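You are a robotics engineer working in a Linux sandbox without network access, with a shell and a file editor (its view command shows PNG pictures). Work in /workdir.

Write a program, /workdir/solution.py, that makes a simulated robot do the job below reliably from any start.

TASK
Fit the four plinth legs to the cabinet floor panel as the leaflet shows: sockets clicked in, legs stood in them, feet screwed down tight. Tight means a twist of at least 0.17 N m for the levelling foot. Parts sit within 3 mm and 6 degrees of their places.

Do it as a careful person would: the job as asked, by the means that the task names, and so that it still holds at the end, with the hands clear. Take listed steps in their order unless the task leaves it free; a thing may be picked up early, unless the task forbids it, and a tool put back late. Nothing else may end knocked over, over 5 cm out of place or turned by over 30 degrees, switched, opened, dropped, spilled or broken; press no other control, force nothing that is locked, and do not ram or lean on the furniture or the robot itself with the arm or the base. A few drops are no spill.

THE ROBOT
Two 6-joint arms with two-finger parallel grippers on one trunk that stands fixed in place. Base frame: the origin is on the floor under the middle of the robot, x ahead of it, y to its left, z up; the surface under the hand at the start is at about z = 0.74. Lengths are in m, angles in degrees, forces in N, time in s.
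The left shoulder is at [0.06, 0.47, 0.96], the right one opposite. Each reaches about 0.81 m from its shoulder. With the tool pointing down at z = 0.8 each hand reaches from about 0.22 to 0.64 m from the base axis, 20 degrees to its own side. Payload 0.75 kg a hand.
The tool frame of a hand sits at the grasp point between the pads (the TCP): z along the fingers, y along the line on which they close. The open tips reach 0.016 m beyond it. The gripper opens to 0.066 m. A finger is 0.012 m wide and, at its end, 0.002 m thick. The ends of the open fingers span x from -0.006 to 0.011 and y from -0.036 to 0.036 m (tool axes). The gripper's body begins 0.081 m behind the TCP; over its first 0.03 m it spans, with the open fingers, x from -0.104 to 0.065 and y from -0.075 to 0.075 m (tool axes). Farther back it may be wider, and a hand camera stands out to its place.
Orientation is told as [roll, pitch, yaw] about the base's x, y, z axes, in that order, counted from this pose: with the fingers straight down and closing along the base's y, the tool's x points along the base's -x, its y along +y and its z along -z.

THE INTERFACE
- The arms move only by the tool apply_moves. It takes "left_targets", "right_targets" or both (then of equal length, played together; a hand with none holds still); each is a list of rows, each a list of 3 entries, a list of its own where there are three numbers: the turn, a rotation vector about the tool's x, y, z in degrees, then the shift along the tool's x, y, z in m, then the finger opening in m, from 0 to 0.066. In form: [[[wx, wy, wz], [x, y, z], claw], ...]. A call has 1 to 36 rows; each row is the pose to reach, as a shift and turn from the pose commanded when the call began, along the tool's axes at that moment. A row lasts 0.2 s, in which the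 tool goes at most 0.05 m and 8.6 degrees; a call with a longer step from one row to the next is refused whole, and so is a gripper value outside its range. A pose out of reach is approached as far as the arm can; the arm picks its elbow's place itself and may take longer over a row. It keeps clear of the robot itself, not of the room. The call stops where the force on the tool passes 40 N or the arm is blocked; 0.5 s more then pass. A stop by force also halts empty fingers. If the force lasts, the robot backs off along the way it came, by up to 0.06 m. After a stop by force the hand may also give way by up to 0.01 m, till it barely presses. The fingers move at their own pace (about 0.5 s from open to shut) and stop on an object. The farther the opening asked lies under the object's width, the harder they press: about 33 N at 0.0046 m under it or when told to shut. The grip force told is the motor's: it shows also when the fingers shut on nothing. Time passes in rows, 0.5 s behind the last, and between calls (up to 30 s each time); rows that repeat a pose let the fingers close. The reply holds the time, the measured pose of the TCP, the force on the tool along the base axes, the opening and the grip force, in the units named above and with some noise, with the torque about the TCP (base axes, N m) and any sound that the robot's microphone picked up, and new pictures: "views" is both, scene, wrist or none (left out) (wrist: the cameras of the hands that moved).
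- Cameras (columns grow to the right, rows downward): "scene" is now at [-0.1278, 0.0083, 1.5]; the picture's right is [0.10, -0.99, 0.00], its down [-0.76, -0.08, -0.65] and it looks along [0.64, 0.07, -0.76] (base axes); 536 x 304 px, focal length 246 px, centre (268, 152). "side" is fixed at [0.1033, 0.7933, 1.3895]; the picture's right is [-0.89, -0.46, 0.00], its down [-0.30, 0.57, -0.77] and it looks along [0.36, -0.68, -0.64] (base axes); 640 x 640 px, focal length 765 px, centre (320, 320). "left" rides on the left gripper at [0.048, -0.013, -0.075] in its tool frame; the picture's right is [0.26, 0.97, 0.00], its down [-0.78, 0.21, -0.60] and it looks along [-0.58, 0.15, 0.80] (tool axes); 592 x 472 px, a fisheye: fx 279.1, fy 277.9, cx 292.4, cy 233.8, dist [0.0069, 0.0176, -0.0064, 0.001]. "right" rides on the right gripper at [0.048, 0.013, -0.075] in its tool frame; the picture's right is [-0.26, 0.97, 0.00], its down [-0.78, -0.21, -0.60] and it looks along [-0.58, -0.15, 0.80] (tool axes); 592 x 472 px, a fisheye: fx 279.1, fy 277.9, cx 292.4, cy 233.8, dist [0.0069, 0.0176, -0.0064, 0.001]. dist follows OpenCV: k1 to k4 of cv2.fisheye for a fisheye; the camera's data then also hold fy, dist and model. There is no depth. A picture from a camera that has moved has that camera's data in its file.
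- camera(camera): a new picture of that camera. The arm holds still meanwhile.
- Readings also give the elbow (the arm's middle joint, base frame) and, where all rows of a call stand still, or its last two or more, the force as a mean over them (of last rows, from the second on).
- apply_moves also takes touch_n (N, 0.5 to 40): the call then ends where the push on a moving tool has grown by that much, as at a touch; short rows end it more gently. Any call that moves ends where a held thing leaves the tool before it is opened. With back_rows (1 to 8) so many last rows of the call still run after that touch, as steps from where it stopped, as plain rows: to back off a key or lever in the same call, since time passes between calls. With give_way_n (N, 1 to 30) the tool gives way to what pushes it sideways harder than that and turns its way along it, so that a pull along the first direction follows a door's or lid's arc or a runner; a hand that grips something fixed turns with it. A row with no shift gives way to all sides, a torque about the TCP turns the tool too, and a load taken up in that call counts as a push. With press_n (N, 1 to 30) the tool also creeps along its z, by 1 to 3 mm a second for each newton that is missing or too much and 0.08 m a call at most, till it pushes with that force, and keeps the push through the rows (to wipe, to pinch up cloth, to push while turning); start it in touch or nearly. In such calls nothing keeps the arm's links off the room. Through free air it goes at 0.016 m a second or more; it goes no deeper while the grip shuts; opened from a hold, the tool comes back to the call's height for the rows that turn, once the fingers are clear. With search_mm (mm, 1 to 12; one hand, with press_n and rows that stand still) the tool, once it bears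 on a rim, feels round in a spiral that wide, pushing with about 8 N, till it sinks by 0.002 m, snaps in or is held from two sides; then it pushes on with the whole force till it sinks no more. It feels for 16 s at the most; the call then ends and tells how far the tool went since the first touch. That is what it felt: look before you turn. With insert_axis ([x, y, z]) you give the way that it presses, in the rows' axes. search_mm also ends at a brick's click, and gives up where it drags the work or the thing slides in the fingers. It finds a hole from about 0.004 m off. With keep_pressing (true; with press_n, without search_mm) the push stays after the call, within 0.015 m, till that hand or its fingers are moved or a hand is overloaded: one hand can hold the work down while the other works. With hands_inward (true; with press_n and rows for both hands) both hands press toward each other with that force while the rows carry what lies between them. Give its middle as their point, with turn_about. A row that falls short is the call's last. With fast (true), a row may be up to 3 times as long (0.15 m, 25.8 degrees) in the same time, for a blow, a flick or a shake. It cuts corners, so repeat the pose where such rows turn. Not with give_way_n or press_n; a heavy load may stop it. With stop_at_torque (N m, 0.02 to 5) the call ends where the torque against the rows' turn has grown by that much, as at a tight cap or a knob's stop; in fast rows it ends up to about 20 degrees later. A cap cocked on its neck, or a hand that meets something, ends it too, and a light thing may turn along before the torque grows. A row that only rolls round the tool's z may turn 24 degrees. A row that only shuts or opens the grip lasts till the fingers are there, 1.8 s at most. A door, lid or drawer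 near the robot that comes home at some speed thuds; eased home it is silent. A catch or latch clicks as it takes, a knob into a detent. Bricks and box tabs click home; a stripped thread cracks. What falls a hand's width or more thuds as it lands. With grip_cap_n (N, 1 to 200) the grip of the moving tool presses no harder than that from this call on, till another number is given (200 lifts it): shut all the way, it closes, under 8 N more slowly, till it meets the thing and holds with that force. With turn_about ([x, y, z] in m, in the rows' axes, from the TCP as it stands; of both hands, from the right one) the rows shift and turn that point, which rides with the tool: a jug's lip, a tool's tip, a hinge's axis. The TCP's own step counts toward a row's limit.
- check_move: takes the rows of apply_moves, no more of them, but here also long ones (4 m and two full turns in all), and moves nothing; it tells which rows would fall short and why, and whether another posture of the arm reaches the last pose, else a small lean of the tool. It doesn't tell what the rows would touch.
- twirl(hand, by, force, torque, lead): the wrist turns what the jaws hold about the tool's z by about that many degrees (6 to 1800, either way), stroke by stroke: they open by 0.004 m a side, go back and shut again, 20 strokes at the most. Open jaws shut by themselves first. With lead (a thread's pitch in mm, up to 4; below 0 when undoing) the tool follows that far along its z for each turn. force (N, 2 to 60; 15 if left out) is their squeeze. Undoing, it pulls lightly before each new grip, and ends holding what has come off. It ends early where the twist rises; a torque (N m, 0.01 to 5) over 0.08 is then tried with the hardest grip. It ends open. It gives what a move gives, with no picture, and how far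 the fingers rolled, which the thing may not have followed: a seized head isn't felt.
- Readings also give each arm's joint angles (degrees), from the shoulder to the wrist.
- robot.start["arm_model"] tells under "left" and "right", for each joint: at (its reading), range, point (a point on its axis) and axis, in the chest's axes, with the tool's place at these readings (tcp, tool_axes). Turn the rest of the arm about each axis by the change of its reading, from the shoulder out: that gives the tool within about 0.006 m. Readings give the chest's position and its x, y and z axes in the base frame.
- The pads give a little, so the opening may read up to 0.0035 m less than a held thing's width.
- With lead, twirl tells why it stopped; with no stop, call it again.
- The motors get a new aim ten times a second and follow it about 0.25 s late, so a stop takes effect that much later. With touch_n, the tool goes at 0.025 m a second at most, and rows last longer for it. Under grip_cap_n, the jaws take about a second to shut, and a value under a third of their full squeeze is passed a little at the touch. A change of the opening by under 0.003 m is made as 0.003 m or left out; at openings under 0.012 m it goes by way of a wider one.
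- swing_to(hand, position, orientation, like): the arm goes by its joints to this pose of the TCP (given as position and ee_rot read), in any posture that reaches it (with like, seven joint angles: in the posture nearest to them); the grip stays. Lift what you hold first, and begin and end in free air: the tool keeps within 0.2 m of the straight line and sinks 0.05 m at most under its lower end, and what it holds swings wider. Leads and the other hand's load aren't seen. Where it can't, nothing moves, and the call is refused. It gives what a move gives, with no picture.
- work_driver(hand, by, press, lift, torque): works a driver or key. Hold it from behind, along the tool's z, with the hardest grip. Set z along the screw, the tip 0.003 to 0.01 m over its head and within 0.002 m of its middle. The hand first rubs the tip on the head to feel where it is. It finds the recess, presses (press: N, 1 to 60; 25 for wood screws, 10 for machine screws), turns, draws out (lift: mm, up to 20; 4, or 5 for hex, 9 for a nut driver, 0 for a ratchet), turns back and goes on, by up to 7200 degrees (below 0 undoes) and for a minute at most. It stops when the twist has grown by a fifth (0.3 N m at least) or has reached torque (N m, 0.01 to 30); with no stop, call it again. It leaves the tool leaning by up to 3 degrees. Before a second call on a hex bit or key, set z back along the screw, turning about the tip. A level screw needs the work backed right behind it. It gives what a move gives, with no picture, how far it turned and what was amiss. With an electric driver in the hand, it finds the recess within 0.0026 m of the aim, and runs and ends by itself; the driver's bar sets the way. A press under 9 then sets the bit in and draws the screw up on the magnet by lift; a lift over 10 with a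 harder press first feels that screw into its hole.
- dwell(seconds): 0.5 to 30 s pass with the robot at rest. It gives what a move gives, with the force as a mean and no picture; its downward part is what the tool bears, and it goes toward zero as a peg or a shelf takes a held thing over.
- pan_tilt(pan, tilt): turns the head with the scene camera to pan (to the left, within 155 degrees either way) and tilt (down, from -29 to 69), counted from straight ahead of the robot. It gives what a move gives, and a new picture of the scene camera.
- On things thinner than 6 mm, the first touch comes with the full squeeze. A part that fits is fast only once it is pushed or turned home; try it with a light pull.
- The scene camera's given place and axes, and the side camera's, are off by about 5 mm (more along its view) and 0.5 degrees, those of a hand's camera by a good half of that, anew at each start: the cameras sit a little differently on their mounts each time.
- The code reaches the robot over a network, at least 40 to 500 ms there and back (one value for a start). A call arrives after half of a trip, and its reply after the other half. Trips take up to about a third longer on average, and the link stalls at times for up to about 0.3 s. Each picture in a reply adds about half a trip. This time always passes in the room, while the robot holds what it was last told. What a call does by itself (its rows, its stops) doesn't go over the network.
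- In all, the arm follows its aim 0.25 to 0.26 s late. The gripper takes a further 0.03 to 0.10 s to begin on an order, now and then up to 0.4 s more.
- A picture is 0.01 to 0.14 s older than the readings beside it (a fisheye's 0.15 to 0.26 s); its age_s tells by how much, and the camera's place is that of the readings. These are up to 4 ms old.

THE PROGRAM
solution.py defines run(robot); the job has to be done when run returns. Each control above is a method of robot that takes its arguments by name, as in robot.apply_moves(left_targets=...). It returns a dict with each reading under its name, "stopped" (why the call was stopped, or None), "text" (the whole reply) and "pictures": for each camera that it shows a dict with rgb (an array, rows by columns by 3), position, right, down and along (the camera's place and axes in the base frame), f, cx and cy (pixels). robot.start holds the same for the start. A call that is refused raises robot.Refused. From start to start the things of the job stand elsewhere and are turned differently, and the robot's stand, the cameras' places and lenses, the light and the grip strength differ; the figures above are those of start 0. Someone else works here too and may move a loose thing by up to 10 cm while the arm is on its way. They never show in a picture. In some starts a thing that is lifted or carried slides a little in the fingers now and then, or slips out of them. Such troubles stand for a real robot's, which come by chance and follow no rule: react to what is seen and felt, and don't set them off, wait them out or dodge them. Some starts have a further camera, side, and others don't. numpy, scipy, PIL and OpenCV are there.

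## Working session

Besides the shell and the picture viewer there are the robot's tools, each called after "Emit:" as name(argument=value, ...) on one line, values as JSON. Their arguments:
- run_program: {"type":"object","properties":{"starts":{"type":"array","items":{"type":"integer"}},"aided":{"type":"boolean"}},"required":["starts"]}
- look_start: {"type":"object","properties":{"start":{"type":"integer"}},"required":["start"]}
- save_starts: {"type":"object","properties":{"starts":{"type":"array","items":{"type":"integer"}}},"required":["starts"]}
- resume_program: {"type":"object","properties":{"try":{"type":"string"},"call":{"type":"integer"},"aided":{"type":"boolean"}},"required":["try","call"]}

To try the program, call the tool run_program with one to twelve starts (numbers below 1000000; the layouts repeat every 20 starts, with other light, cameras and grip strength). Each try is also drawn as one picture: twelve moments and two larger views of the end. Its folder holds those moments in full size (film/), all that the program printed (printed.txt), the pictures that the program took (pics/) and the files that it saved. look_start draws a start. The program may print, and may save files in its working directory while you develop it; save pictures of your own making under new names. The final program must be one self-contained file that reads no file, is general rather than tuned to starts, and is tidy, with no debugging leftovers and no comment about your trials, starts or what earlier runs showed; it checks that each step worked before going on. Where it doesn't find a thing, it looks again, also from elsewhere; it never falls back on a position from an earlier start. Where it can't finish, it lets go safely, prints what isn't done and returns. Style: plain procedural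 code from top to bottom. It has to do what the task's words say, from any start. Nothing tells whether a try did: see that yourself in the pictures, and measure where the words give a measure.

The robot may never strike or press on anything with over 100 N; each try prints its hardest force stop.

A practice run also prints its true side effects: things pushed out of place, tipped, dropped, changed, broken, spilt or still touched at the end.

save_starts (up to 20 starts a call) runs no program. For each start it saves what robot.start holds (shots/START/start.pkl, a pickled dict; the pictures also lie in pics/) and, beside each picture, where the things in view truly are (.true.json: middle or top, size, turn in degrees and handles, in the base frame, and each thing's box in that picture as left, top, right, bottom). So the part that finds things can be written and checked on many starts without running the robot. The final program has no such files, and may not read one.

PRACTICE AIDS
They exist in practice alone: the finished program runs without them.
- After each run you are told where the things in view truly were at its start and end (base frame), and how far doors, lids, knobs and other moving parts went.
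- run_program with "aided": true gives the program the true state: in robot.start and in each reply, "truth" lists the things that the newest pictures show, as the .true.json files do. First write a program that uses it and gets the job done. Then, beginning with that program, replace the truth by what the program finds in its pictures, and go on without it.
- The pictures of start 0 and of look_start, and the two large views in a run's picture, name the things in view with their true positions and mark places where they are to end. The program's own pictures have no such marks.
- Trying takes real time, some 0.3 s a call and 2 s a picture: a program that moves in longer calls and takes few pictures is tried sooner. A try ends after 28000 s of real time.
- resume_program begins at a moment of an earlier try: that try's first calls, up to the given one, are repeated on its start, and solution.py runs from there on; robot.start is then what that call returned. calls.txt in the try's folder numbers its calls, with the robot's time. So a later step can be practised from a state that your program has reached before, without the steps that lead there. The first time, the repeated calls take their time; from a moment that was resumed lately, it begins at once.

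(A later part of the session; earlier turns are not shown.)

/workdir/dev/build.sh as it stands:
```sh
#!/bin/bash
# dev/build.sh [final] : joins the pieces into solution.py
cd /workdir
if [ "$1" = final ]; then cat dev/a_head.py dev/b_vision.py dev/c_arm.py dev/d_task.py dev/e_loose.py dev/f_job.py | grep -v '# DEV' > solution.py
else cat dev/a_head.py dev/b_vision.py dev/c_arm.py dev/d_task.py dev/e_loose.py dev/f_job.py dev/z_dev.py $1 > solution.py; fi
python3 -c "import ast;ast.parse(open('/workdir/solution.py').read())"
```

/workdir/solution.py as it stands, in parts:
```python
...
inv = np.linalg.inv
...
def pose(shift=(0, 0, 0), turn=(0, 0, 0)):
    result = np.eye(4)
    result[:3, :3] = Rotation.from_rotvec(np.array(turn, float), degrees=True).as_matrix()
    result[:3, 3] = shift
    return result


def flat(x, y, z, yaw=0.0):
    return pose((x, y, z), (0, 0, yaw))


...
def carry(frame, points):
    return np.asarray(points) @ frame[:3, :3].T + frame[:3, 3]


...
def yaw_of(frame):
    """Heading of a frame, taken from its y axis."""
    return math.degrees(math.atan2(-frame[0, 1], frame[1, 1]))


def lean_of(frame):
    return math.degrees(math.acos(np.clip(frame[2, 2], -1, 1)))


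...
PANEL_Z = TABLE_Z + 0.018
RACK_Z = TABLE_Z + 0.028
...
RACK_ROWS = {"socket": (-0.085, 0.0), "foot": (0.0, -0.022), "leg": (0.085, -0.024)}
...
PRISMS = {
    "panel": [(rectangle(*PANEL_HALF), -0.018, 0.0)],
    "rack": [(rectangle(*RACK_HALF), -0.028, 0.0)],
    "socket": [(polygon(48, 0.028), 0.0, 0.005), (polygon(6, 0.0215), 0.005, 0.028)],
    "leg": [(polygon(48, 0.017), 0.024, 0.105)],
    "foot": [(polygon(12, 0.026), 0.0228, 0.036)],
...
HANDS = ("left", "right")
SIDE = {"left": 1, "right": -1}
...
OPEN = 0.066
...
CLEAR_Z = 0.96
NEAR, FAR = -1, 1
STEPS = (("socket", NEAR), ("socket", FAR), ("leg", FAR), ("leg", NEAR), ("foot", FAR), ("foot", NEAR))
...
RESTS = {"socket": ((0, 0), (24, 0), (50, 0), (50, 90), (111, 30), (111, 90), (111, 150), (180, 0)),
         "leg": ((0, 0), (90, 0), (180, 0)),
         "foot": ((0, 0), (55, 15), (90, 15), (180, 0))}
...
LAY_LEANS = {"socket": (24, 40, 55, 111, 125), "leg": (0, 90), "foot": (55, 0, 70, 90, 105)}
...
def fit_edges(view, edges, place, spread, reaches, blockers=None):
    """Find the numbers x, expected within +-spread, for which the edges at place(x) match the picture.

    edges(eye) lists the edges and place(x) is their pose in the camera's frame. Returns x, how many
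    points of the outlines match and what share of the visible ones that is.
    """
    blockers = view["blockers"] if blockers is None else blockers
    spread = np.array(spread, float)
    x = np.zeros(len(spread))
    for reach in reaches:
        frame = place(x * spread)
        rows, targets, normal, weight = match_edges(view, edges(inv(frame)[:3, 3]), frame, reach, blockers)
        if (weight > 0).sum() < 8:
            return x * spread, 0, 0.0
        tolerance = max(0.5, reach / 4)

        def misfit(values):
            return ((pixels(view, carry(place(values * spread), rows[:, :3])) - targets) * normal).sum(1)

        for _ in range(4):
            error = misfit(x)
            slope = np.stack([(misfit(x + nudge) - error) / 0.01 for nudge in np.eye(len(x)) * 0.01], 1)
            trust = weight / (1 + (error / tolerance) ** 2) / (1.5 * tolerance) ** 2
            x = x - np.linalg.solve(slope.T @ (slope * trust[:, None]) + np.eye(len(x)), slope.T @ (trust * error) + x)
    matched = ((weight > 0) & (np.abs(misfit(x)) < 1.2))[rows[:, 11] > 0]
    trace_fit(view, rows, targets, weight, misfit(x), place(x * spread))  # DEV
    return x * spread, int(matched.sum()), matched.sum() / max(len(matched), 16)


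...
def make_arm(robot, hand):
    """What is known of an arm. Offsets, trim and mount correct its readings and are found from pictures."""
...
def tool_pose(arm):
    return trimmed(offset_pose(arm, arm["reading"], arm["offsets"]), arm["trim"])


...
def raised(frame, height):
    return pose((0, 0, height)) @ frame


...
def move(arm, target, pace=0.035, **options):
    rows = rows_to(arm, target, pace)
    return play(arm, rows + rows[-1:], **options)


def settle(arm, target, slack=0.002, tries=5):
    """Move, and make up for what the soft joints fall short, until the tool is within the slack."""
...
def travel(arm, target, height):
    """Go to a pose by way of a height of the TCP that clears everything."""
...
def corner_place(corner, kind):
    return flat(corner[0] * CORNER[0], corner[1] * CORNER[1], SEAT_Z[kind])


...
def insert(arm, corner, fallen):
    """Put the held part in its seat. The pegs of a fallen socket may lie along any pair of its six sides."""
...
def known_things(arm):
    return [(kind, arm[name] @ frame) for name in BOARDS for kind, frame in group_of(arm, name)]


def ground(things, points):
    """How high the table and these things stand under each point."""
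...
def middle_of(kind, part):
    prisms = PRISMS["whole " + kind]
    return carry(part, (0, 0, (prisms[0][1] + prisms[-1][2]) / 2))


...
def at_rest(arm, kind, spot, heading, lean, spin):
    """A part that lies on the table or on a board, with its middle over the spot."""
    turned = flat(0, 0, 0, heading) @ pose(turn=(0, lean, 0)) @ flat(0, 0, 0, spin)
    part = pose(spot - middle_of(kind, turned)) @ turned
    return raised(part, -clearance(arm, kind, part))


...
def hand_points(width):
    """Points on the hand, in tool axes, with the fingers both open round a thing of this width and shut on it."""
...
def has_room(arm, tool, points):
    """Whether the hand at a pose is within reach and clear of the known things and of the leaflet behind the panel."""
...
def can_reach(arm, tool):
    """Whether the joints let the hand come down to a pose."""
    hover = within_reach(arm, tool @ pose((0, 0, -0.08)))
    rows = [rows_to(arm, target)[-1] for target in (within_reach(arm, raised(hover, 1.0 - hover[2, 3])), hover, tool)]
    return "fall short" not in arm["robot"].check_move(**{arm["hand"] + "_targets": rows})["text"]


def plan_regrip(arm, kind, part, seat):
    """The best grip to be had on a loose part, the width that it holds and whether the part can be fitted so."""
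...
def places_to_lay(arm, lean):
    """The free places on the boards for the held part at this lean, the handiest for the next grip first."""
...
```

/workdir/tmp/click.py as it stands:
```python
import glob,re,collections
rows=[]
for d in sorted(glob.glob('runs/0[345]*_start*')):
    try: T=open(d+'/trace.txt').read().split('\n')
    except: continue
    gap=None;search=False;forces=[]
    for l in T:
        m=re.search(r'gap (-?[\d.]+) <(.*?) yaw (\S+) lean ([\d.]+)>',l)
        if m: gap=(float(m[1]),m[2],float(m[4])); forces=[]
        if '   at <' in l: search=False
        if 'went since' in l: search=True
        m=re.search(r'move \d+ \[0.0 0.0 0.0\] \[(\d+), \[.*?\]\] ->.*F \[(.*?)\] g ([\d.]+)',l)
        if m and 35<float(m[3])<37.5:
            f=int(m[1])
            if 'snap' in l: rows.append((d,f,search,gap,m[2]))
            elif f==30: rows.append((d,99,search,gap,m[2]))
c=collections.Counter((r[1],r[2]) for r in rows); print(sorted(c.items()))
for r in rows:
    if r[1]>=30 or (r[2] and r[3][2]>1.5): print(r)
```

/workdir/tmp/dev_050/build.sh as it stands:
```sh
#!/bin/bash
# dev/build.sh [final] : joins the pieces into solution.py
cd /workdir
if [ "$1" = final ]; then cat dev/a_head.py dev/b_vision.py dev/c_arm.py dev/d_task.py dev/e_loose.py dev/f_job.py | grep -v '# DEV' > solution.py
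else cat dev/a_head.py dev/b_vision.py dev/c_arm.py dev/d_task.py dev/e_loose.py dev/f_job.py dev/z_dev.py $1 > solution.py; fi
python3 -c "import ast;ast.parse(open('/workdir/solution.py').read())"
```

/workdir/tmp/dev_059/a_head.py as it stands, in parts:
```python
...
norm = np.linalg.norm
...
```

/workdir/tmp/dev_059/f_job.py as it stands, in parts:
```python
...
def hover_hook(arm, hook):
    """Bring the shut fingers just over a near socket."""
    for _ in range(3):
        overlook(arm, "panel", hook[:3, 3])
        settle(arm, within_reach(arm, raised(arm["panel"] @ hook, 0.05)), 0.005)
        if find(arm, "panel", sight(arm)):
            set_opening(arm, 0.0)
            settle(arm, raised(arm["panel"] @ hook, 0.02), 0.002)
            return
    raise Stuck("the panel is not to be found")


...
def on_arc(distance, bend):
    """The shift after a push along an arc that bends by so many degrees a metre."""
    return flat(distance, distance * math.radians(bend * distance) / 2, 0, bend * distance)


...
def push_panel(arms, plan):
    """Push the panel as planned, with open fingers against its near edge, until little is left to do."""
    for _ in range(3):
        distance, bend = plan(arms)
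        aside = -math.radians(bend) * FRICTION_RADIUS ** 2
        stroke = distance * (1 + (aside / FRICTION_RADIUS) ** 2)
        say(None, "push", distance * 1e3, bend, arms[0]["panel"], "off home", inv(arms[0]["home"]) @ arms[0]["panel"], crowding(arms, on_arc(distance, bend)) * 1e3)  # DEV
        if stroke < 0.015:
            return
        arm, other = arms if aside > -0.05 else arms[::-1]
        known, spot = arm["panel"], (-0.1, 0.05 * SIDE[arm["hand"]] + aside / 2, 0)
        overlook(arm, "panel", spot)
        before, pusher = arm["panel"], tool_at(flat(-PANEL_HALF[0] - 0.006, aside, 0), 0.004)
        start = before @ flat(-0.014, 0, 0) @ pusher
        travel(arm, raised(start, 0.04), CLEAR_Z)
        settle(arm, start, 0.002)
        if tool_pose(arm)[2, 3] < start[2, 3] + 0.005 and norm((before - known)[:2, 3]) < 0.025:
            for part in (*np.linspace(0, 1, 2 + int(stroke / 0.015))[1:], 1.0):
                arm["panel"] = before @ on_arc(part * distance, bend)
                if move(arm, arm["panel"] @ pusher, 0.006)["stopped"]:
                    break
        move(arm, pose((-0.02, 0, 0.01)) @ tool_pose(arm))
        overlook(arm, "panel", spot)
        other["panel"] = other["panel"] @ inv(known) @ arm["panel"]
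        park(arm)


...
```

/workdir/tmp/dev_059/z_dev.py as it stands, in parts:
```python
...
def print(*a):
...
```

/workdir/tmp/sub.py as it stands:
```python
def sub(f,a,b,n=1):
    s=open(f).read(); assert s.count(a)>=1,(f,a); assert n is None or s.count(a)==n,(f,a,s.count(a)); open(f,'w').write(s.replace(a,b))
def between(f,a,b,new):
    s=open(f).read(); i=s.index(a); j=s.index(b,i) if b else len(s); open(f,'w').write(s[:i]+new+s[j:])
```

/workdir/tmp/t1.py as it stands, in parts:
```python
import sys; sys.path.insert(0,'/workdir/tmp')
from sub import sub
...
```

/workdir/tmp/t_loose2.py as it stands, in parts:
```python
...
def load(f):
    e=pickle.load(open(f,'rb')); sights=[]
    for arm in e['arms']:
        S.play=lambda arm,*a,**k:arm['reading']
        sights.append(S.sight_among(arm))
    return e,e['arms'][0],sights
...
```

Emit:
run_program(starts=[221,222,233,234,235,236,238,239,230,223], aided=false)

```text
start 221: the program ran to its end; ended at 1538 s after 848 calls; force stops 0; side effects: none; picture: runs/059_start221/film.png
truly, at the start (base frame, m): cabinet floor panel middle [0.505, 0.046, 0.749], turned -81.0 degrees; plinth leg middle [0.596, 0.421, 0.796], turned -113.0 degrees; plinth leg middle [0.667, -0.264, 0.796], turned -78.0 degrees; plinth leg middle [0.564, 0.345, 0.796], turned -113.0 degrees; plinth leg middle [0.684, -0.344, 0.796], turned -78.0 degrees; leg socket middle [0.44, 0.488, 0.776], turned -113.0 degrees; levelling foot middle [0.518, 0.454, 0.764], turned -113.0 degrees; leg socket middle [0.5, -0.3, 0.776], turned -78.0 degrees; levelling foot middle [0.583, -0.282, 0.764], turned -78.0 degrees; leg socket middle [0.408, 0.413, 0.776], turned -113.0 degrees; levelling foot middle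 [0.486, 0.379, 0.764], turned -113.0 degrees; leg socket middle [0.518, -0.38, 0.776], turned -78.0 degrees; levelling foot middle [0.601, -0.362, 0.764], turned -78.0 degrees; parts rack middle [0.502, 0.417, 0.754], turned -113.0 degrees
truly, at the end (base frame, m): cabinet floor panel middle [0.503, 0.034, 0.749], turned -104.0 degrees; plinth leg middle [0.46, 0.204, 0.816], turned -104.0 degrees; plinth leg middle [0.545, -0.136, 0.816], turned -104.0 degrees; plinth leg middle [0.619, 0.165, 0.816], turned -104.0 degrees; plinth leg middle [0.386, -0.096, 0.816], turned -104.0 degrees; leg socket middle [0.62, 0.165, 0.767], turned -104.0 degrees; levelling foot middle [0.46, 0.204, 0.865], turned -104.0 degrees; leg socket middle [0.387, -0.097, 0.767], turned -104.0 degrees; levelling foot middle [0.545, -0.136, 0.865], turned -74.0 degrees; leg socket middle [0.461, 0.204, 0.767], turned -104.0 degrees; levelling foot middle [0.619, 0.165, 0.865], turned -103.0 degrees; leg socket middle [0.546, -0.136, 0.767], turned -104.0 degrees; levelling foot middle [0.386, -0.096, 0.865], turned -73.0 degrees; parts rack middle [0.495, 0.419, 0.754], turned -113.0 degrees
Done: four sockets are clicked in, four legs stand in them and four feet are tight.

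start 222: the program ran to its end; ended at 1568 s after 869 calls; force stops 0; side effects: none; picture: runs/059_start222/film.png
truly, at the start (base frame, m): cabinet floor panel middle [0.506, 0.053, 0.749], turned -92.0 degrees; plinth leg middle [0.631, 0.46, 0.796], turned -82.0 degrees; plinth leg middle [0.564, -0.33, 0.796], turned -115.0 degrees; plinth leg middle [0.643, 0.379, 0.796], turned -82.0 degrees; plinth leg middle [0.53, -0.404, 0.796], turned -115.0 degrees; leg socket middle [0.463, 0.436, 0.776], turned -82.0 degrees; levelling foot middle [0.547, 0.448, 0.764], turned -82.0 degrees; leg socket middle [0.41, -0.258, 0.776], turned -115.0 degrees; levelling foot middle [0.487, -0.294, 0.764], turned -115.0 degrees; leg socket middle [0.475, 0.355, 0.776], turned -82.0 degrees; levelling foot middle [0.559, 0.367, 0.764], turned -82.0 degrees; leg socket middle [0.376, -0.333, 0.776], turned -115.0 degrees; levelling foot middle [0.453, -0.369, 0.764], turned -115.0 degrees
truly, at the end (base frame, m): cabinet floor panel middle [0.507, 0.045, 0.749], turned -102.0 degrees; plinth leg middle [0.46, 0.213, 0.816], turned -102.0 degrees; plinth leg middle [0.553, -0.124, 0.816], turned -103.0 degrees; plinth leg middle [0.62, 0.178, 0.816], turned -102.0 degrees; plinth leg middle [0.394, -0.089, 0.816], turned -103.0 degrees; leg socket middle [0.621, 0.178, 0.767], turned -102.0 degrees; levelling foot middle [0.46, 0.213, 0.865], turned -71.0 degrees; leg socket middle [0.394, -0.089, 0.767], turned -103.0 degrees; levelling foot middle [0.553, -0.124, 0.865], turned -102.0 degrees; leg socket middle [0.461, 0.214, 0.767], turned -102.0 degrees; levelling foot middle [0.62, 0.178, 0.865], turned -72.0 degrees; leg socket middle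 [0.554, -0.125, 0.767], turned -103.0 degrees; levelling foot middle [0.394, -0.089, 0.865], turned -103.0 degrees; parts rack middle [0.464, -0.336, 0.754], turned -114.0 degrees; parts rack middle [0.545, 0.409, 0.754], turned -82.0 degrees
Done: four sockets are clicked in, four legs stand in them and four feet are tight.

start 233: the program ran to its end; ended at 1632 s after 893 calls; force stops 0; side effects: none; picture: runs/059_start233/film.png
truly, at the start (base frame, m): cabinet floor panel middle [0.542, 0.037, 0.749], turned -93.0 degrees; plinth leg middle [0.562, 0.406, 0.796], turned -105.0 degrees; plinth leg middle [0.589, -0.25, 0.796], turned -78.0 degrees; plinth leg middle [0.541, 0.327, 0.796], turned -105.0 degrees; plinth leg middle [0.606, -0.33, 0.796], turned -78.0 degrees; leg socket middle [0.398, 0.45, 0.776], turned -105.0 degrees; levelling foot middle [0.48, 0.428, 0.764], turned -105.0 degrees; leg socket middle [0.423, -0.286, 0.776], turned -78.0 degrees; levelling foot middle [0.506, -0.268, 0.764], turned -78.0 degrees; leg socket middle [0.377, 0.371, 0.776], turned -105.0 degrees; levelling foot middle [0.459, 0.349, 0.764], turned -105.0 degrees; leg socket middle [0.44, -0.366, 0.776], turned -78.0 degrees; levelling foot middle [0.523, -0.348, 0.764], turned -78.0 degrees; parts rack middle [0.47, 0.389, 0.754], turned -105.0 degrees; parts rack middle [0.514, -0.308, 0.754], turned -78.0 degrees
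truly, at the end (base frame, m): cabinet floor panel middle [0.543, 0.038, 0.749], turned -102.0 degrees; plinth leg middle [0.495, 0.207, 0.816], turned -102.0 degrees; plinth leg middle [0.59, -0.131, 0.816], turned -103.0 degrees; plinth leg middle [0.656, 0.172, 0.816], turned -102.0 degrees; plinth leg middle [0.43, -0.096, 0.816], turned -102.0 degrees; leg socket middle [0.656, 0.172, 0.767], turned -102.0 degrees; levelling foot middle [0.495, 0.207, 0.865], turned -101.0 degrees; leg socket middle [0.43, -0.096, 0.767], turned -102.0 degrees; levelling foot middle [0.59, -0.131, 0.865], turned -73.0 degrees; leg socket middle [0.496, 0.207, 0.767], turned -102.0 degrees; levelling foot middle [0.656, 0.172, 0.865], turned -102.0 degrees; leg socket middle [0.591, -0.131, 0.767], turned -103.0 degrees; levelling foot middle [0.43, -0.096, 0.865], turned -73.0 degrees; parts rack middle [0.463, 0.39, 0.754], turned -105.0 degrees; parts rack middle [0.507, -0.311, 0.754], turned -77.0 degrees
Done: four sockets are clicked in, four legs stand in them and four feet are tight.

start 234: the program ran to its end; ended at 1573 s after 877 calls; force stops 0; side effects: none; picture: runs/059_start234/film.png
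truly, at the start (base frame, m): cabinet floor panel middle [0.507, 0.057, 0.749], turned -82.0 degrees; plinth leg middle [0.556, 0.46, 0.796], turned -91.0 degrees; plinth leg middle [0.563, -0.256, 0.796], turned -95.0 degrees; plinth leg middle [0.555, 0.378, 0.796], turned -91.0 degrees; plinth leg middle [0.555, -0.337, 0.796], turned -95.0 degrees; leg socket middle [0.386, 0.462, 0.776], turned -91.0 degrees; levelling foot middle [0.471, 0.461, 0.764], turned -91.0 degrees; leg socket middle [0.394, -0.24, 0.776], turned -95.0 degrees; levelling foot middle [0.479, -0.248, 0.764], turned -95.0 degrees; leg socket middle [0.385, 0.38, 0.776], turned -91.0 degrees; levelling foot middle [0.47, 0.379, 0.764], turned -91.0 degrees; leg socket middle [0.386, -0.321, 0.776], turned -95.0 degrees; levelling foot middle [0.471, -0.329, 0.764], turned -95.0 degrees; parts rack middle [0.471, 0.42, 0.754], turned -91.0 degrees; parts rack middle [0.475, -0.289, 0.754], turned -95.0 degrees
truly, at the end (base frame, m): cabinet floor panel middle [0.505, 0.045, 0.749], turned -105.0 degrees; plinth leg middle [0.466, 0.216, 0.816], turned -105.0 degrees; plinth leg middle [0.543, -0.126, 0.816], turned -105.0 degrees; plinth leg middle [0.625, 0.173, 0.816], turned -105.0 degrees; plinth leg middle [0.385, -0.083, 0.816], turned -105.0 degrees; leg socket middle [0.625, 0.173, 0.767], turned -105.0 degrees; levelling foot middle [0.466, 0.216, 0.865], turned -106.0 degrees; leg socket middle [0.385, -0.083, 0.767], turned -105.0 degrees; levelling foot middle [0.543, -0.126, 0.865], turned -105.0 degrees; leg socket middle [0.467, 0.216, 0.767], turned -105.0 degrees; levelling foot middle [0.625, 0.173, 0.865], turned -106.0 degrees; leg socket middle [0.543, -0.127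, 0.767], turned -105.0 degrees; levelling foot middle [0.385, -0.083, 0.865], turned -105.0 degrees; parts rack middle [0.463, 0.42, 0.754], turned -91.0 degrees; parts rack middle [0.47, -0.292, 0.754], turned -95.0 degrees
Done: four sockets are clicked in, four legs stand in them and four feet are tight.

start 235: the program ran to its end; ended at 1643 s after 896 calls; force stops 1, the hardest at 40 N; side effects: none; picture: runs/059_start235/film.png
truly, at the start (base frame, m): cabinet floor panel middle [0.501, 0.049, 0.749], turned -82.0 degrees; plinth leg middle [0.584, 0.453, 0.796], turned -92.0 degrees; plinth leg middle [0.567, -0.305, 0.796], turned -97.0 degrees; plinth leg middle [0.582, 0.371, 0.796], turned -92.0 degrees; plinth leg middle [0.557, -0.386, 0.796], turned -97.0 degrees; leg socket middle [0.415, 0.457, 0.776], turned -92.0 degrees; levelling foot middle [0.499, 0.455, 0.764], turned -92.0 degrees; leg socket middle [0.398, -0.284, 0.776], turned -97.0 degrees; levelling foot middle [0.482, -0.295, 0.764], turned -97.0 degrees; leg socket middle [0.412, 0.375, 0.776], turned -92.0 degrees; levelling foot middle [0.497, 0.373, 0.764], turned -92.0 degrees; leg socket middle [0.388, -0.366, 0.776], turned -97.0 degrees; levelling foot middle [0.472, -0.376, 0.764], turned -97.0 degrees; parts rack middle [0.498, 0.414, 0.754], turned -92.0 degrees
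truly, at the end (base frame, m): cabinet floor panel middle [0.492, 0.02, 0.749], turned -105.0 degrees; plinth leg middle [0.453, 0.191, 0.816], turned -105.0 degrees; plinth leg middle [0.53, -0.151, 0.816], turned -106.0 degrees; plinth leg middle [0.611, 0.148, 0.816], turned -105.0 degrees; plinth leg middle [0.372, -0.108, 0.816], turned -105.0 degrees; leg socket middle [0.612, 0.148, 0.767], turned -105.0 degrees; levelling foot middle [0.453, 0.191, 0.865], turned -106.0 degrees; leg socket middle [0.372, -0.108, 0.767], turned -105.0 degrees; levelling foot middle [0.53, -0.151, 0.865], turned -104.0 degrees; leg socket middle [0.454, 0.191, 0.767], turned -105.0 degrees; levelling foot middle [0.611, 0.148, 0.865], turned -105.0 degrees; leg socket middle [0.531, -0.151, 0.767], turned -106.0 degrees; levelling foot middle [0.372, -0.108, 0.865], turned -106.0 degrees; parts rack middle [0.492, 0.415, 0.754], turned -91.0 degrees; parts rack middle [0.47, -0.336, 0.754], turned -97.0 degrees
Done: four sockets are clicked in, four legs stand in them and four feet are tight.

start 236: the program ran to its end; ended at 1849 s after 890 calls; force stops 0; side effects: none; picture: runs/059_start236/film.png
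truly, at the start (base frame, m): cabinet floor panel middle [0.534, 0.072, 0.749], turned -88.0 degrees; plinth leg middle [0.533, 0.461, 0.796], turned -83.0 degrees; plinth leg middle [0.588, -0.247, 0.796], turned -68.0 degrees; plinth leg middle [0.542, 0.379, 0.796], turned -83.0 degrees; plinth leg middle [0.619, -0.322, 0.796], turned -68.0 degrees; leg socket middle [0.364, 0.441, 0.776], turned -83.0 degrees; levelling foot middle [0.448, 0.451, 0.764], turned -83.0 degrees; leg socket middle [0.431, -0.311, 0.776], turned -68.0 degrees; levelling foot middle [0.51, -0.279, 0.764], turned -68.0 degrees; leg socket middle [0.373, 0.36, 0.776], turned -83.0 degrees; levelling foot middle [0.458, 0.369, 0.764], turned -83.0 degrees; leg socket middle [0.462, -0.387, 0.776], turned -68.0 degrees; levelling foot middle [0.541, -0.355, 0.764], turned -68.0 degrees; parts rack middle [0.453, 0.41, 0.754], turned -83.0 degrees
truly, at the end (base frame, m): cabinet floor panel middle [0.531, 0.04, 0.749], turned -98.0 degrees; plinth leg middle [0.471, 0.205, 0.816], turned -98.0 degrees; plinth leg middle [0.589, -0.125, 0.816], turned -38.0 degrees; plinth leg middle [0.634, 0.182, 0.816], turned -98.0 degrees; plinth leg middle [0.427, -0.101, 0.816], turned -38.0 degrees; leg socket middle [0.634, 0.182, 0.767], turned -98.0 degrees; levelling foot middle [0.471, 0.205, 0.865], turned -69.0 degrees; leg socket middle [0.427, -0.101, 0.767], turned -98.0 degrees; levelling foot middle [0.589, -0.125, 0.865], turned -69.0 degrees; leg socket middle [0.472, 0.205, 0.767], turned -98.0 degrees; levelling foot middle [0.634, 0.182, 0.865], turned -68.0 degrees; leg socket middle [0.589, -0.125, 0.767], turned -98.0 degrees; levelling foot middle [0.427, -0.101, 0.865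], turned -67.0 degrees; parts rack middle [0.443, 0.411, 0.754], turned -83.0 degrees; parts rack middle [0.516, -0.32, 0.754], turned -67.0 degrees
Done: four sockets are clicked in, four legs stand in them and four feet are tight.

start 238: the program ran to its end; ended at 1723 s after 878 calls; force stops 0; side effects: none; picture: runs/059_start238/film.png
truly, at the start (base frame, m): cabinet floor panel middle [0.479, 0.067, 0.749], turned -89.0 degrees; plinth leg middle [0.529, 0.435, 0.796], turned -107.0 degrees; plinth leg middle [0.565, -0.284, 0.796], turned -102.0 degrees; plinth leg middle [0.504, 0.357, 0.796], turned -107.0 degrees; plinth leg middle [0.548, -0.365, 0.796], turned -102.0 degrees; leg socket middle [0.366, 0.485, 0.776], turned -107.0 degrees; levelling foot middle [0.447, 0.46, 0.764], turned -107.0 degrees; leg socket middle [0.399, -0.249, 0.776], turned -102.0 degrees; levelling foot middle [0.482, -0.267, 0.764], turned -102.0 degrees; leg socket middle [0.342, 0.407, 0.776], turned -107.0 degrees; levelling foot middle [0.423, 0.382, 0.764], turned -107.0 degrees; leg socket middle [0.382, -0.329, 0.776], turned -102.0 degrees; levelling foot middle [0.465, -0.347, 0.764], turned -102.0 degrees; parts rack middle [0.435, 0.421, 0.754], turned -107.0 degrees; parts rack middle [0.474, -0.307, 0.754], turned -102.0 degrees
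truly, at the end (base frame, m): cabinet floor panel middle [0.473, 0.043, 0.749], turned -104.0 degrees; plinth leg middle [0.43, 0.212, 0.816], turned -104.0 degrees; plinth leg middle [0.516, -0.127, 0.816], turned -104.0 degrees; plinth leg middle [0.589, 0.174, 0.816], turned -103.0 degrees; plinth leg middle [0.357, -0.088, 0.816], turned -104.0 degrees; leg socket middle [0.59, 0.174, 0.767], turned -103.0 degrees; levelling foot middle [0.43, 0.212, 0.865], turned -105.0 degrees; leg socket middle [0.357, -0.088, 0.767], turned -104.0 degrees; levelling foot middle [0.516, -0.127, 0.865], turned -104.0 degrees; leg socket middle [0.43, 0.213, 0.767], turned -104.0 degrees; levelling foot middle [0.589, 0.174, 0.865], turned -104.0 degrees; leg socket middle [0.516, -0.127, 0.767], turned -104.0 degrees; levelling foot middle [0.357, -0.088, 0.865], turned -103.0 degrees; parts rack middle [0.432, 0.422, 0.754], turned -108.0 degrees; parts rack middle [0.465, -0.309, 0.754], turned -102.0 degrees
Done: four sockets are clicked in, four legs stand in them and four feet are tight.

start 239: the program ran to its end; ended at 1578 s after 859 calls; force stops 0; side effects: none; picture: runs/059_start239/film.png
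truly, at the start (base frame, m): cabinet floor panel middle [0.478, 0.042, 0.749], turned -92.0 degrees; plinth leg middle [0.52, 0.45, 0.796], turned -103.0 degrees; plinth leg middle [0.653, -0.305, 0.796], turned -103.0 degrees; plinth leg middle [0.503, 0.37, 0.796], turned -103.0 degrees; plinth leg middle [0.634, -0.385, 0.796], turned -103.0 degrees; leg socket middle [0.355, 0.487, 0.776], turned -103.0 degrees; levelling foot middle [0.437, 0.468, 0.764], turned -103.0 degrees; leg socket middle [0.488, -0.266, 0.776], turned -103.0 degrees; levelling foot middle [0.57, -0.285, 0.764], turned -103.0 degrees; leg socket middle [0.337, 0.407, 0.776], turned -103.0 degrees; levelling foot middle [0.42, 0.388, 0.764], turned -103.0 degrees; leg socket middle [0.469, -0.346, 0.776], turned -103.0 degrees; levelling foot middle [0.552, -0.365, 0.764], turned -103.0 degrees; parts rack middle [0.429, 0.428, 0.754], turned -103.0 degrees; parts rack middle [0.561, -0.325, 0.754], turned -103.0 degrees
truly, at the end (base frame, m): cabinet floor panel middle [0.479, 0.039, 0.749], turned -106.0 degrees; plinth leg middle [0.442, 0.21, 0.816], turned -105.0 degrees; plinth leg middle [0.515, -0.132, 0.816], turned -106.0 degrees; plinth leg middle [0.599, 0.166, 0.816], turned -106.0 degrees; plinth leg middle [0.358, -0.088, 0.816], turned -106.0 degrees; leg socket middle [0.6, 0.166, 0.767], turned -106.0 degrees; levelling foot middle [0.442, 0.21, 0.865], turned -106.0 degrees; leg socket middle [0.358, -0.088, 0.767], turned -106.0 degrees; levelling foot middle [0.515, -0.132, 0.865], turned -106.0 degrees; leg socket middle [0.442, 0.21, 0.767], turned -105.0 degrees; levelling foot middle [0.599, 0.166, 0.865], turned -106.0 degrees; leg socket middle [0.516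, -0.132, 0.767], turned -106.0 degrees; levelling foot middle [0.358, -0.088, 0.865], turned -106.0 degrees; parts rack middle [0.422, 0.43, 0.754], turned -102.0 degrees; parts rack middle [0.55, -0.33, 0.754], turned -102.0 degrees
Done: four sockets are clicked in, four legs stand in them and four feet are tight.

start 230: the program ran to its end; ended at 1633 s after 881 calls; force stops 0; side effects: none; picture: runs/059_start230/film.png
truly, at the start (base frame, m): cabinet floor panel middle [0.467, 0.057, 0.749], turned -92.0 degrees; plinth leg middle [0.635, 0.458, 0.796], turned -80.0 degrees; plinth leg middle [0.499, -0.267, 0.796], turned -87.0 degrees; plinth leg middle [0.649, 0.377, 0.796], turned -80.0 degrees; plinth leg middle [0.503, -0.349, 0.796], turned -87.0 degrees; leg socket middle [0.468, 0.429, 0.776], turned -80.0 degrees; levelling foot middle [0.551, 0.443, 0.764], turned -80.0 degrees; leg socket middle [0.329, -0.277, 0.776], turned -87.0 degrees; levelling foot middle [0.414, -0.272, 0.764], turned -87.0 degrees; leg socket middle [0.482, 0.348, 0.776], turned -80.0 degrees; levelling foot middle [0.566, 0.363, 0.764], turned -80.0 degrees; leg socket middle [0.334, -0.359, 0.776], turned -87.0 degrees; levelling foot middle [0.419, -0.354, 0.764], turned -87.0 degrees; parts rack middle [0.559, 0.403, 0.754], turned -80.0 degrees; parts rack middle [0.416, -0.313, 0.754], turned -87.0 degrees
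truly, at the end (base frame, m): cabinet floor panel middle [0.466, 0.046, 0.749], turned -105.0 degrees; plinth leg middle [0.427, 0.216, 0.816], turned -104.0 degrees; plinth leg middle [0.504, -0.125, 0.816], turned -105.0 degrees; plinth leg middle [0.585, 0.174, 0.816], turned -45.0 degrees; plinth leg middle [0.346, -0.082, 0.816], turned -105.0 degrees; leg socket middle [0.585, 0.174, 0.767], turned -105.0 degrees; levelling foot middle [0.427, 0.216, 0.865], turned -75.0 degrees; leg socket middle [0.346, -0.083, 0.767], turned -105.0 degrees; levelling foot middle [0.504, -0.125, 0.865], turned -76.0 degrees; leg socket middle [0.427, 0.217, 0.767], turned -105.0 degrees; levelling foot middle [0.585, 0.174, 0.865], turned -75.0 degrees; leg socket middle [0.504, -0.126, 0.767], turned -105.0 degrees; levelling foot middle [0.346, -0.082, 0.865], turned -76.0 degrees; parts rack middle [0.411, -0.315, 0.754], turned -87.0 degrees; parts rack middle [0.55, 0.404, 0.754], turned -80.0 degrees
Done: four sockets are clicked in, four legs stand in them and four feet are tight.

start 223: the program ran to its end; ended at 1724 s after 885 calls; force stops 0; side effects: none; picture: runs/059_start223/film.png
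truly, at the start (base frame, m): cabinet floor panel middle [0.463, 0.045, 0.749], turned -94.0 degrees; plinth leg middle [0.553, 0.471, 0.796], turned -78.0 degrees; plinth leg middle [0.59, -0.283, 0.796], turned -83.0 degrees; plinth leg middle [0.57, 0.39, 0.796], turned -78.0 degrees; plinth leg middle [0.6, -0.364, 0.796], turned -83.0 degrees; leg socket middle [0.386, 0.435, 0.776], turned -78.0 degrees; levelling foot middle [0.47, 0.453, 0.764], turned -78.0 degrees; leg socket middle [0.421, -0.303, 0.776], turned -83.0 degrees; levelling foot middle [0.505, -0.293, 0.764], turned -83.0 degrees; leg socket middle [0.403, 0.355, 0.776], turned -78.0 degrees; levelling foot middle [0.486, 0.373, 0.764], turned -78.0 degrees; leg socket middle [0.431, -0.384, 0.776], turned -83.0 degrees; levelling foot middle [0.515, -0.374, 0.764], turned -83.0 degrees; parts rack middle [0.478, 0.413, 0.754], turned -78.0 degrees; parts rack middle [0.51, -0.333, 0.754], turned -83.0 degrees
truly, at the end (base frame, m): cabinet floor panel middle [0.462, 0.036, 0.749], turned -104.0 degrees; plinth leg middle [0.421, 0.206, 0.816], turned -104.0 degrees; plinth leg middle [0.503, -0.134, 0.816], turned -105.0 degrees; plinth leg middle [0.58, 0.166, 0.816], turned -104.0 degrees; plinth leg middle [0.344, -0.093, 0.816], turned -104.0 degrees; leg socket middle [0.58, 0.166, 0.767], turned -104.0 degrees; levelling foot middle [0.421, 0.206, 0.865], turned -75.0 degrees; leg socket middle [0.345, -0.094, 0.767], turned -104.0 degrees; levelling foot middle [0.503, -0.134, 0.865], turned -75.0 degrees; leg socket middle [0.421, 0.207, 0.767], turned -104.0 degrees; levelling foot middle [0.58, 0.166, 0.865], turned -75.0 degrees; leg socket middle [0.503, -0.134, 0.767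], turned -105.0 degrees; levelling foot middle [0.344, -0.093, 0.865], turned -75.0 degrees; parts rack middle [0.47, 0.415, 0.754], turned -78.0 degrees; parts rack middle [0.505, -0.335, 0.754], turned -83.0 degrees
Done: four sockets are clicked in, four legs stand in them and four feet are tight.
```

```bash
cd /workdir && python3 dev/ev.py 059 | grep -v -E "moved panel|held leg" | cut -c1-250; n=$(grep -n -i "force" runs/059_start235/trace.txt | head -1 | cut -d: -f1); sed -n "$((n-10)),$((n+8))p" runs/059_start235/trace.txt | cut -c1-300; sed -i 's#runs/0\[345\]\*#runs/059#' tmp/click.py; python3 tmp/click.py | head -1
```

```text
== 059_start221 ['Done: four sockets are clicked in, four legs stand in them and four feet are tight.']
== 059_start222 ['Done: four sockets are clicked in, four legs stand in them and four feet are tight.']
== 059_start223 ['Done: four sockets are clicked in, four legs stand in them and four feet are tight.']
 405 L    move 10 [0.0 0.0 0.0] [10, [0.328, 0.005, 0.945], 4] -> [383.4 234.1 867.6] [-2.1 -19.5 -11.4] F [4.1 -0.2 9.5] g 32.30 the left tool went since the first touch: [-0.0021, 0.0006, -0.0006]
== 059_start230 ['Done: four sockets are clicked in, four legs stand in them and four feet are tight.']
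 266 R  held socket [-0.4 -0.1 0.5] [0.1 2.8 0.0] 0 1.00 1 36.00 
== 059_start233 ['Done: four sockets are clicked in, four legs stand in them and four feet are tight.']
== 059_start234 ['Done: four sockets are clicked in, four legs stand in them and four feet are tight.']
 410 L    move 10 [0.0 0.0 0.0] [10, [0.341, -0.006, 0.94], 4] -> [377.0 240.0 849.4] [-0.2 -21.3 3.0] F [2.8 -4.4 6.4] g 32.50 the left tool went since the first touch: [0.0026, 0.0028, -0.0007]
== 059_start235 ['Done: four sockets are clicked in, four legs stand in them and four feet are tight.']
 249 R  held socket [-1.5 -0.1 1.7] [-0.1 6.4 -0.1] 0 1.00 1 36.10 
 769 R  held foot [-0.2 -0.2 3.1] [-0.2 -0.3 -4.2] 0 1.00 1 49.30 
 864 L    move 5 [-18.9 11.2 5.6]  -> [327.2 64.1 767.3] [-0.7 -0.2 -14.4] F [0.6 -0.7 3.1] g 64.40 stopped in row 4 (left hand): the force on the tool passed its limit at 40 N (the readings are from after the stop)
== 059_start236 ['Done: four sockets are clicked in, four legs stand in them and four feet are tight.']
  85 L  held socket [-0.1 0.1 3.6] [0.1 2.7 0.3] 0 1.00 1 35.80 
== 059_start238 ['Done: four sockets are clicked in, four legs stand in them and four feet are tight.']
== 059_start239 ['Done: four sockets are clicked in, four legs stand in them and four feet are tight.']
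 136 R    move 10 [0.0 0.0 0.0] [10, [-0.006, -0.0, 1.0], 4] -> [391.9 -107.5 782.0] [-1.0 -0.1 -10.2] F [0.5 -5.7 10.4] g 35.80 the right tool went since the first touch: [-0.001, 0.0003, 0.0]
 677 L  held foot [-0.5 0.2 2.7] [0.2 0.0 -4.5] 0 1.00 1 49.60 
 809 R   twirl <292.9 -69.0 851.0 yaw 17.3 lean 0.3> 1.00 [0.6 1.9 34.7] fingers rolled: 140.0 | strokes: 3
 815 R   twirl <292.7 -69.1 849.7 yaw 27.2 lean 0.1> 1.00 [-0.6 -3.0 32.1] fingers rolled: 140.0 | strokes: 3
 821 R   twirl <292.8 -68.8 848.5 yaw 41.9 lean 0.1> 1.00 [1.4 0.9 35.2] fingers rolled: 140.0 | strokes: 2
 827 R   twirl <292.7 -69.2 847.5 yaw 52.9 lean 0.1> 1.00 [0.2 0.5 35.4] fingers rolled: 140.0 | strokes: 3
 835 R   twirl <292.6 -69.1 846.3 yaw 63.6 lean 0.1> 1.00 [0.8 0.5 36.3] fingers rolled: 101.0 | strokes: 3 | stopped: the twist at the wrist rose to the torque asked for
 841 R   twirl <292.5 -69.3 845.3 yaw 71.7 lean 0.1> 1.00 [-2.7 -1.8 31.1] fingers rolled: 5.0 | strokes: 2 | stopped: the twist at the wrist rose to the torque asked for
 846 R  find panel <411.4 58.0 yaw -15.5> 0 1.00 1 trim [0.2 0.1 0.6] 
 846 R  seated foot <0.0 0.0 -0.5 yaw -0.4 lean 0.1> 0 0.97 
 849 - push 85.00 20 <411.2 64.9 yaw -14.6> off home <-85.7 20.7 0.0 yaw -23.7> 0.00
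 852 L  find panel <410.9 63.1 yaw -14.6> 0 0.99 1 trim [-0.1 -0.0 0.0] 
 864 L    move 5 [-18.9 11.2 5.6]  -> [327.2 64.1 767.3] [-0.7 -0.2 -14.4] F [0.6 -0.7 3.1] g 64.40 stopped in row 4 (left hand): the force on the tool passed its limit at 40 N (the readings are from after the stop)
 869 L  find panel <460.5 40.6 yaw -14.3> 0 0.99 1 trim [0.1 0.1 0.3] 
 873 - push 35.00 20 <460.5 40.6 yaw -14.3> off home <-40.8 -11.1 0.0 yaw -23.5> 0.00
 876 L  find panel <460.4 40.1 yaw -14.3> 0 0.99 1 trim [-0.0 0.1 0.1] 
 893 L  find panel <490.9 28.5 yaw -14.3> 0 0.99 1 trim [-0.0 0.0 0.2] 
 896 - push 0.00 0 <490.9 28.5 yaw -14.3> off home <-12.7 -27.9 0.0 yaw -23.4> 0.00
Done: four sockets are clicked in, four legs stand in them and four feet are tight.
[((20, False), 10), ((20, True), 12), ((26, False), 11), ((26, True), 5), ((30, True), 1)]
```

```bash
cd /workdir && python3 - <<'EOF'
import pickle,numpy as np
L=pickle.load(open('runs/059_start235/log.pkl','rb'))
for i in list(range(854,867))+list(range(882,891)):
    n,k,r=L[i]
    rows=k.get('left_targets')
    print(i+1,n,len(rows or []),np.round(np.array(rows[-1][1])*1e3,1) if rows else '',np.round(np.array(r['left_position'])*1e3,1),r['left_ee_rot'],r['left_force'],r['left_moment'],r['left_grip_width'],r['stopped'] and r['stopped'][:30])
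EOF
python3 - <<'EOF'
import pickle,numpy as np,glob,re
for d in sorted(glob.glob('/workdir/runs/05[59]_start*')):
    L=pickle.load(open(d+'/log.pkl','rb')); T=open(d+'/trace.txt').read()
    a=[int(x) for x in re.findall(r'(\d+) - push',T)]
    a=[x for x in a if x>500]
    if not a: continue
    F=[(np.linalg.norm(r['left_force']),r['left_position'][2]) for n,k,r in L[a[0]:] if 'left_force' in r and r['left_position'][2]<0.78]
    print(d[-3:],round(max(f for f,z in F),1),round(min(z for f,z in F),4),end=' | ')
EOF
```

```text
855 apply_moves 6 [  9.5  17.4 161.8] [257.4  86.7 804.5] [-3.2, 0.5, -14.2] [0.8, -0.8, 1.2] [0.01, 0.02, 0.04] 0.0641 None
856 apply_moves 3 [-2.4  2.2 41.8] [257.9  87.5 759.4] [-2.3, 0.6, -12.8] [-0.7, 2.1, 1.1] [0.04, 0.04, 0.0] 0.0641 None
857 apply_moves 2 [-2.1 -0.8 -3.1] [259.1  85.6 759.2] [-2.7, 0.1, -12.9] [-0.9, 0.4, -0.2] [0.01, 0.0, -0.05] 0.0641 None
858 apply_moves 2 [-0.6  0.8 -3.4] [260.1  86.7 759.5] [-2.4, -0.1, -12.6] [0.9, -3.0, -0.3] [-0.04, 0.0, 0.01] 0.0641 None
859 apply_moves 2 [ 0.3 -0.5 -3. ] [258.6  88.4 760.4] [-2.3, 0.2, -12.4] [1.6, -2.5, -1.0] [-0.01, -0.02, -0.04] 0.0641 None
860 apply_moves 2 [-1.6 -1.8 -2. ] [258.7  88.2 760.8] [-2.3, 0.1, -12.4] [1.5, -1.8, -1.0] [0.03, 0.03, -0.01] 0.0641 None
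861 apply_moves 6 [-29.6  -3.3  -1.6] [277.1  79.4 771.1] [-2.6, 0.7, -12.6] [-6.6, 7.2, 4.0] [0.12, -0.02, 0.16] 0.0647 None
862 apply_moves 6 [-24.1   0.4   8.2] [289.   66.5 770.9] [-3.3, 0.8, -12.7] [-13.7, 9.8, 21.1] [0.84, -0.11, 0.51] 0.065 None
863 apply_moves 6 [-23.9   9.3   7.4] [305.3  58.1 770.1] [-3.8, -0.4, -12.7] [-17.9, 7.0, 25.0] [1.03, -0.07, 0.62] 0.0644 None
864 apply_moves 6 [-20.2  13.    6.6] [320.8  55.5 769. ] [-3.8, -0.3, -12.7] [-19.9, 5.6, 27.5] [1.04, -0.15, 0.63] 0.0638 None
865 apply_moves 5 [-18.9  11.2   5.6] [325.3  54.3 768. ] [-3.5, -0.3, -12.6] [0.6, -0.7, 3.1] [0.1, 0.0, 0.03] 0.0644 stopped in row 4 (left hand): 
866 apply_moves 2 [19.5 -5.  -9.8] [304.3  55.8 772.5] [-3.1, 0.1, -12.8] [1.5, -2.7, -2.0] [0.03, 0.03, -0.02] 0.0641 None
867 apply_moves 7 [   0.3  -10.4 -192.9] [300.9  59.5 960. ] [-2.6, 0.6, -13.0] [-0.4, -0.1, -1.0] [-0.03, 0.03, -0.05] 0.0641 None
883 apply_moves 2 [-1.9  0.4 -0.9] [307.5  61.7 761.6] [-2.6, 0.2, -12.3] [-0.6, -0.2, 1.7] [0.04, -0.02, 0.05] 0.0641 None
884 apply_moves 2 [-2.   0.4 -0.9] [308.8  60.  761.6] [-3.0, -0.3, -12.3] [-0.6, -0.4, 1.4] [0.01, 0.02, 0.04] 0.0641 None
885 apply_moves 2 [-0.4  1.8 -1.1] [310.2  60.9 761.4] [-3.1, -0.3, -12.8] [0.0, -1.3, 0.6] [0.05, -0.05, 0.03] 0.0641 None
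886 apply_moves 6 [-25.   -0.6  -1. ] [324.8  58.  762.4] [-2.0, 1.2, -12.7] [-9.1, 9.0, 5.2] [-0.25, -0.02, 0.04] 0.0641 None
887 apply_moves 5 [-21.7  -2.1  -0.4] [336.5  45.8 762.4] [-2.9, 0.4, -12.4] [-10.7, 5.9, 4.3] [0.2, 0.0, 0.29] 0.0644 None
888 apply_moves 5 [-19.3   6.3  -0.6] [353.1  43.8 762.5] [-3.1, -0.2, -12.7] [-10.2, 3.6, 4.9] [0.1, -0.01, 0.14] 0.0641 None
889 apply_moves 2 [-2.8  4.7 -0.4] [353.6  44.1 762.5] [-3.1, -0.2, -12.7] [-9.7, 1.1, 5.4] [0.21, -0.1, 0.16] 0.0641 None
890 apply_moves 2 [19.5 -4.9 -9.8] [358.   57.1 766.6] [-2.8, -0.8, -11.2] [2.3, -3.7, -1.9] [0.01, 0.05, -0.08] 0.0641 None
891 apply_moves 7 [  -2.8   -9.7 -198.7] [354.8  61.3 961.2] [-2.5, -0.3, -10.9] [0.7, 1.0, -1.9] [-0.04, 0.01, -0.02] 0.0641 None
200 16.6 0.7593 | 203 16.2 0.7638 | 204 10.3 0.7569 | 205 29.7 0.7594 | 206 15.2 0.7594 | 207 14.0 0.7607 | 208 13.7 0.7614 | 209 13.0 0.7589 | 211 12.3 0.7624 | 212 19.9 0.7599 | 217 15.4 0.7627 | 221 14.7 0.76 | 222 14.6 0.7636 | 223 15.0 0.7634 | 230 15.5 0.762 | 233 13.8 0.7593 | 234 12.7 0.7588 | 235 34.4 0.7592 | 236 13.6 0.7598 | 238 15.6 0.7577 | 239 14.1 0.7602 | 
```

```bash
cd /workdir && cat > tmp/t2.py <<'EOF'
import sys; sys.path.insert(0,'/workdir/tmp')
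from sub import sub, between
F='/workdir/dev/f_job.py'
sub(F,'''    for _ in range(3):
        distance, bend = plan(arms)''','''    for _ in range(4):
        distance, bend = plan(arms)''')
between(F,'''        start = before @ flat(-0.014, 0, 0) @ pusher''','''        move(arm, pose((-0.02, 0, 0.01))''','''        start = before @ flat(-0.022, 0, 0) @ pusher
        travel(arm, raised(start, 0.04), CLEAR_Z)
        settle(arm, start, 0.004, 3)
        for back in (0.014, 0.007):
            move(arm, before @ flat(-back, 0, 0) @ pusher)
        for part in (*np.linspace(0, 1, 2 + int(stroke / 0.015))[1:], 1.0):
            if tool_pose(arm)[2, 3] > start[2, 3] + 0.006 or norm((before - known)[:2, 3]) > 0.025:
                break
            arm["panel"] = before @ on_arc(part * distance, bend)
            if move(arm, arm["panel"] @ pusher, 0.006)["stopped"]:
                break
''')
EOF
python3 tmp/t2.py && dev/build.sh final && cat > tmp/plan_test.py <<'EOF'
import sys,pickle,numpy as np,collections,time
sys.path.insert(0,'/workdir')
import solution as S
from solution import *
S.can_reach=lambda arm,tool: abs(yaw_of(tool))<=150
class R: pass
R.start=pickle.load(open('/workdir/shots/3/start.pkl','rb'))
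rng=np.random.default_rng(0); kind=sys.argv[1]; res=collections.Counter(); t0=time.time()
for n in range(int(sys.argv[2])):
    hand=HANDS[n%2]; side=SIDE[hand]
    arm=make_arm(R,hand)
    arm['panel']=flat(0.418,0.06,PANEL_Z,-14); arm['rack']=flat(rng.uniform(.42,.56),.41 if side>0 else -.32,RACK_Z,rng.uniform(-15,15))
    row=(FAR,NEAR)[n//2%2]; done=STEPS[:STEPS.index((kind,row))]
    arm['fitted']=[(k,(r,s)) for k,r in done for s in (1,-1)]+([(kind,(row,1))] if side<0 else [])
    used=[k for k,r in done]+[kind]
    arm['stock']=[(k,c) for k in RACK_ROWS for c in (-side,side)[used.count(k):]]
    arm['behind']=np.array([(0.74,y,0.74) for y in np.arange(-.3,.3,.01)])
    seat=arm['panel']@corner_place((row,side),kind)
    a=arm['rack'][:3,3]; spot=a+(seat[:3,3]-a)*rng.uniform(0,1)+np.r_[rng.normal(0,.05,2),0]
    lean,spin=RESTS[kind][rng.integers(len(RESTS[kind]))]
    part=at_rest(arm,kind,spot,rng.uniform(0,360),lean,spin)
    corners=carry(part,[(x,y,z) for o,*e in PRISMS['whole '+kind] for x,y in o for z in e])
    if (corners[:,2]<ground(known_things(arm),corners)-0.001).any(): continue
    out='loop'; leans=[]
    for k in range(5):
        try: grip,width,final=plan_regrip(arm,kind,part,seat)
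        except Stuck: out='nogrip%d'%k; break
        if final: out='ok%d'%k; break
        arm['held']=kind,inv(grip); got=None; pts=hand_points(OPEN)
        if hasattr(S,'plan_lay'):
            try: got=S.plan_lay(arm,seat)
            except Stuck: pass
        else:
          for l in LAY_LEANS[kind]:
            for p in places_to_lay(arm,l):
                tool=raised(p@grip,0.002)
                if has_room(arm,tool,pts) and S.can_reach(arm,tool): got=p; break
            if got is not None: break
        if got is None: out='nolay'; break
        l=lean_of(got); h=np.degrees(np.arctan2(got[1,2],got[0,2]))
        rl,rs=min(RESTS[kind],key=lambda r:abs(r[0]-l)); 
        if kind=='foot' and l>20: rl,rs=55,15
        part=at_rest(arm,kind,middle_of(kind,got),h,rl,rs); leans.append(round(l))
    res[hand,lean,out]+=1
for k in sorted(res): print(k,res[k],end='; ')
print('\nok',sum(v for k,v in res.items() if 'ok' in k[2]),'of',sum(res.values()),time.time()-t0)
EOF
ls shots | head -3; timeout 550 python3 tmp/plan_test.py foot 80
```

```text
0
1
10
('left', 0, 'ok0') 8; ('left', 55, 'nogrip0') 1; ('left', 55, 'ok0') 7; ('left', 55, 'ok1') 1; ('left', 90, 'nogrip0') 3; ('left', 90, 'ok1') 4; ('left', 180, 'nolay') 3; ('left', 180, 'ok1') 4; ('right', 0, 'ok0') 8; ('right', 55, 'nogrip0') 1; ('right', 55, 'ok0') 3; ('right', 55, 'ok1') 2; ('right', 90, 'loop') 2; ('right', 90, 'nogrip0') 1; ('right', 90, 'ok1') 3; ('right', 180, 'nogrip0') 1; ('right', 180, 'nolay') 4; ('right', 180, 'ok1') 1; ('right', 180, 'ok2') 2; 
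ok 43 of 59 24.66023850440979
```

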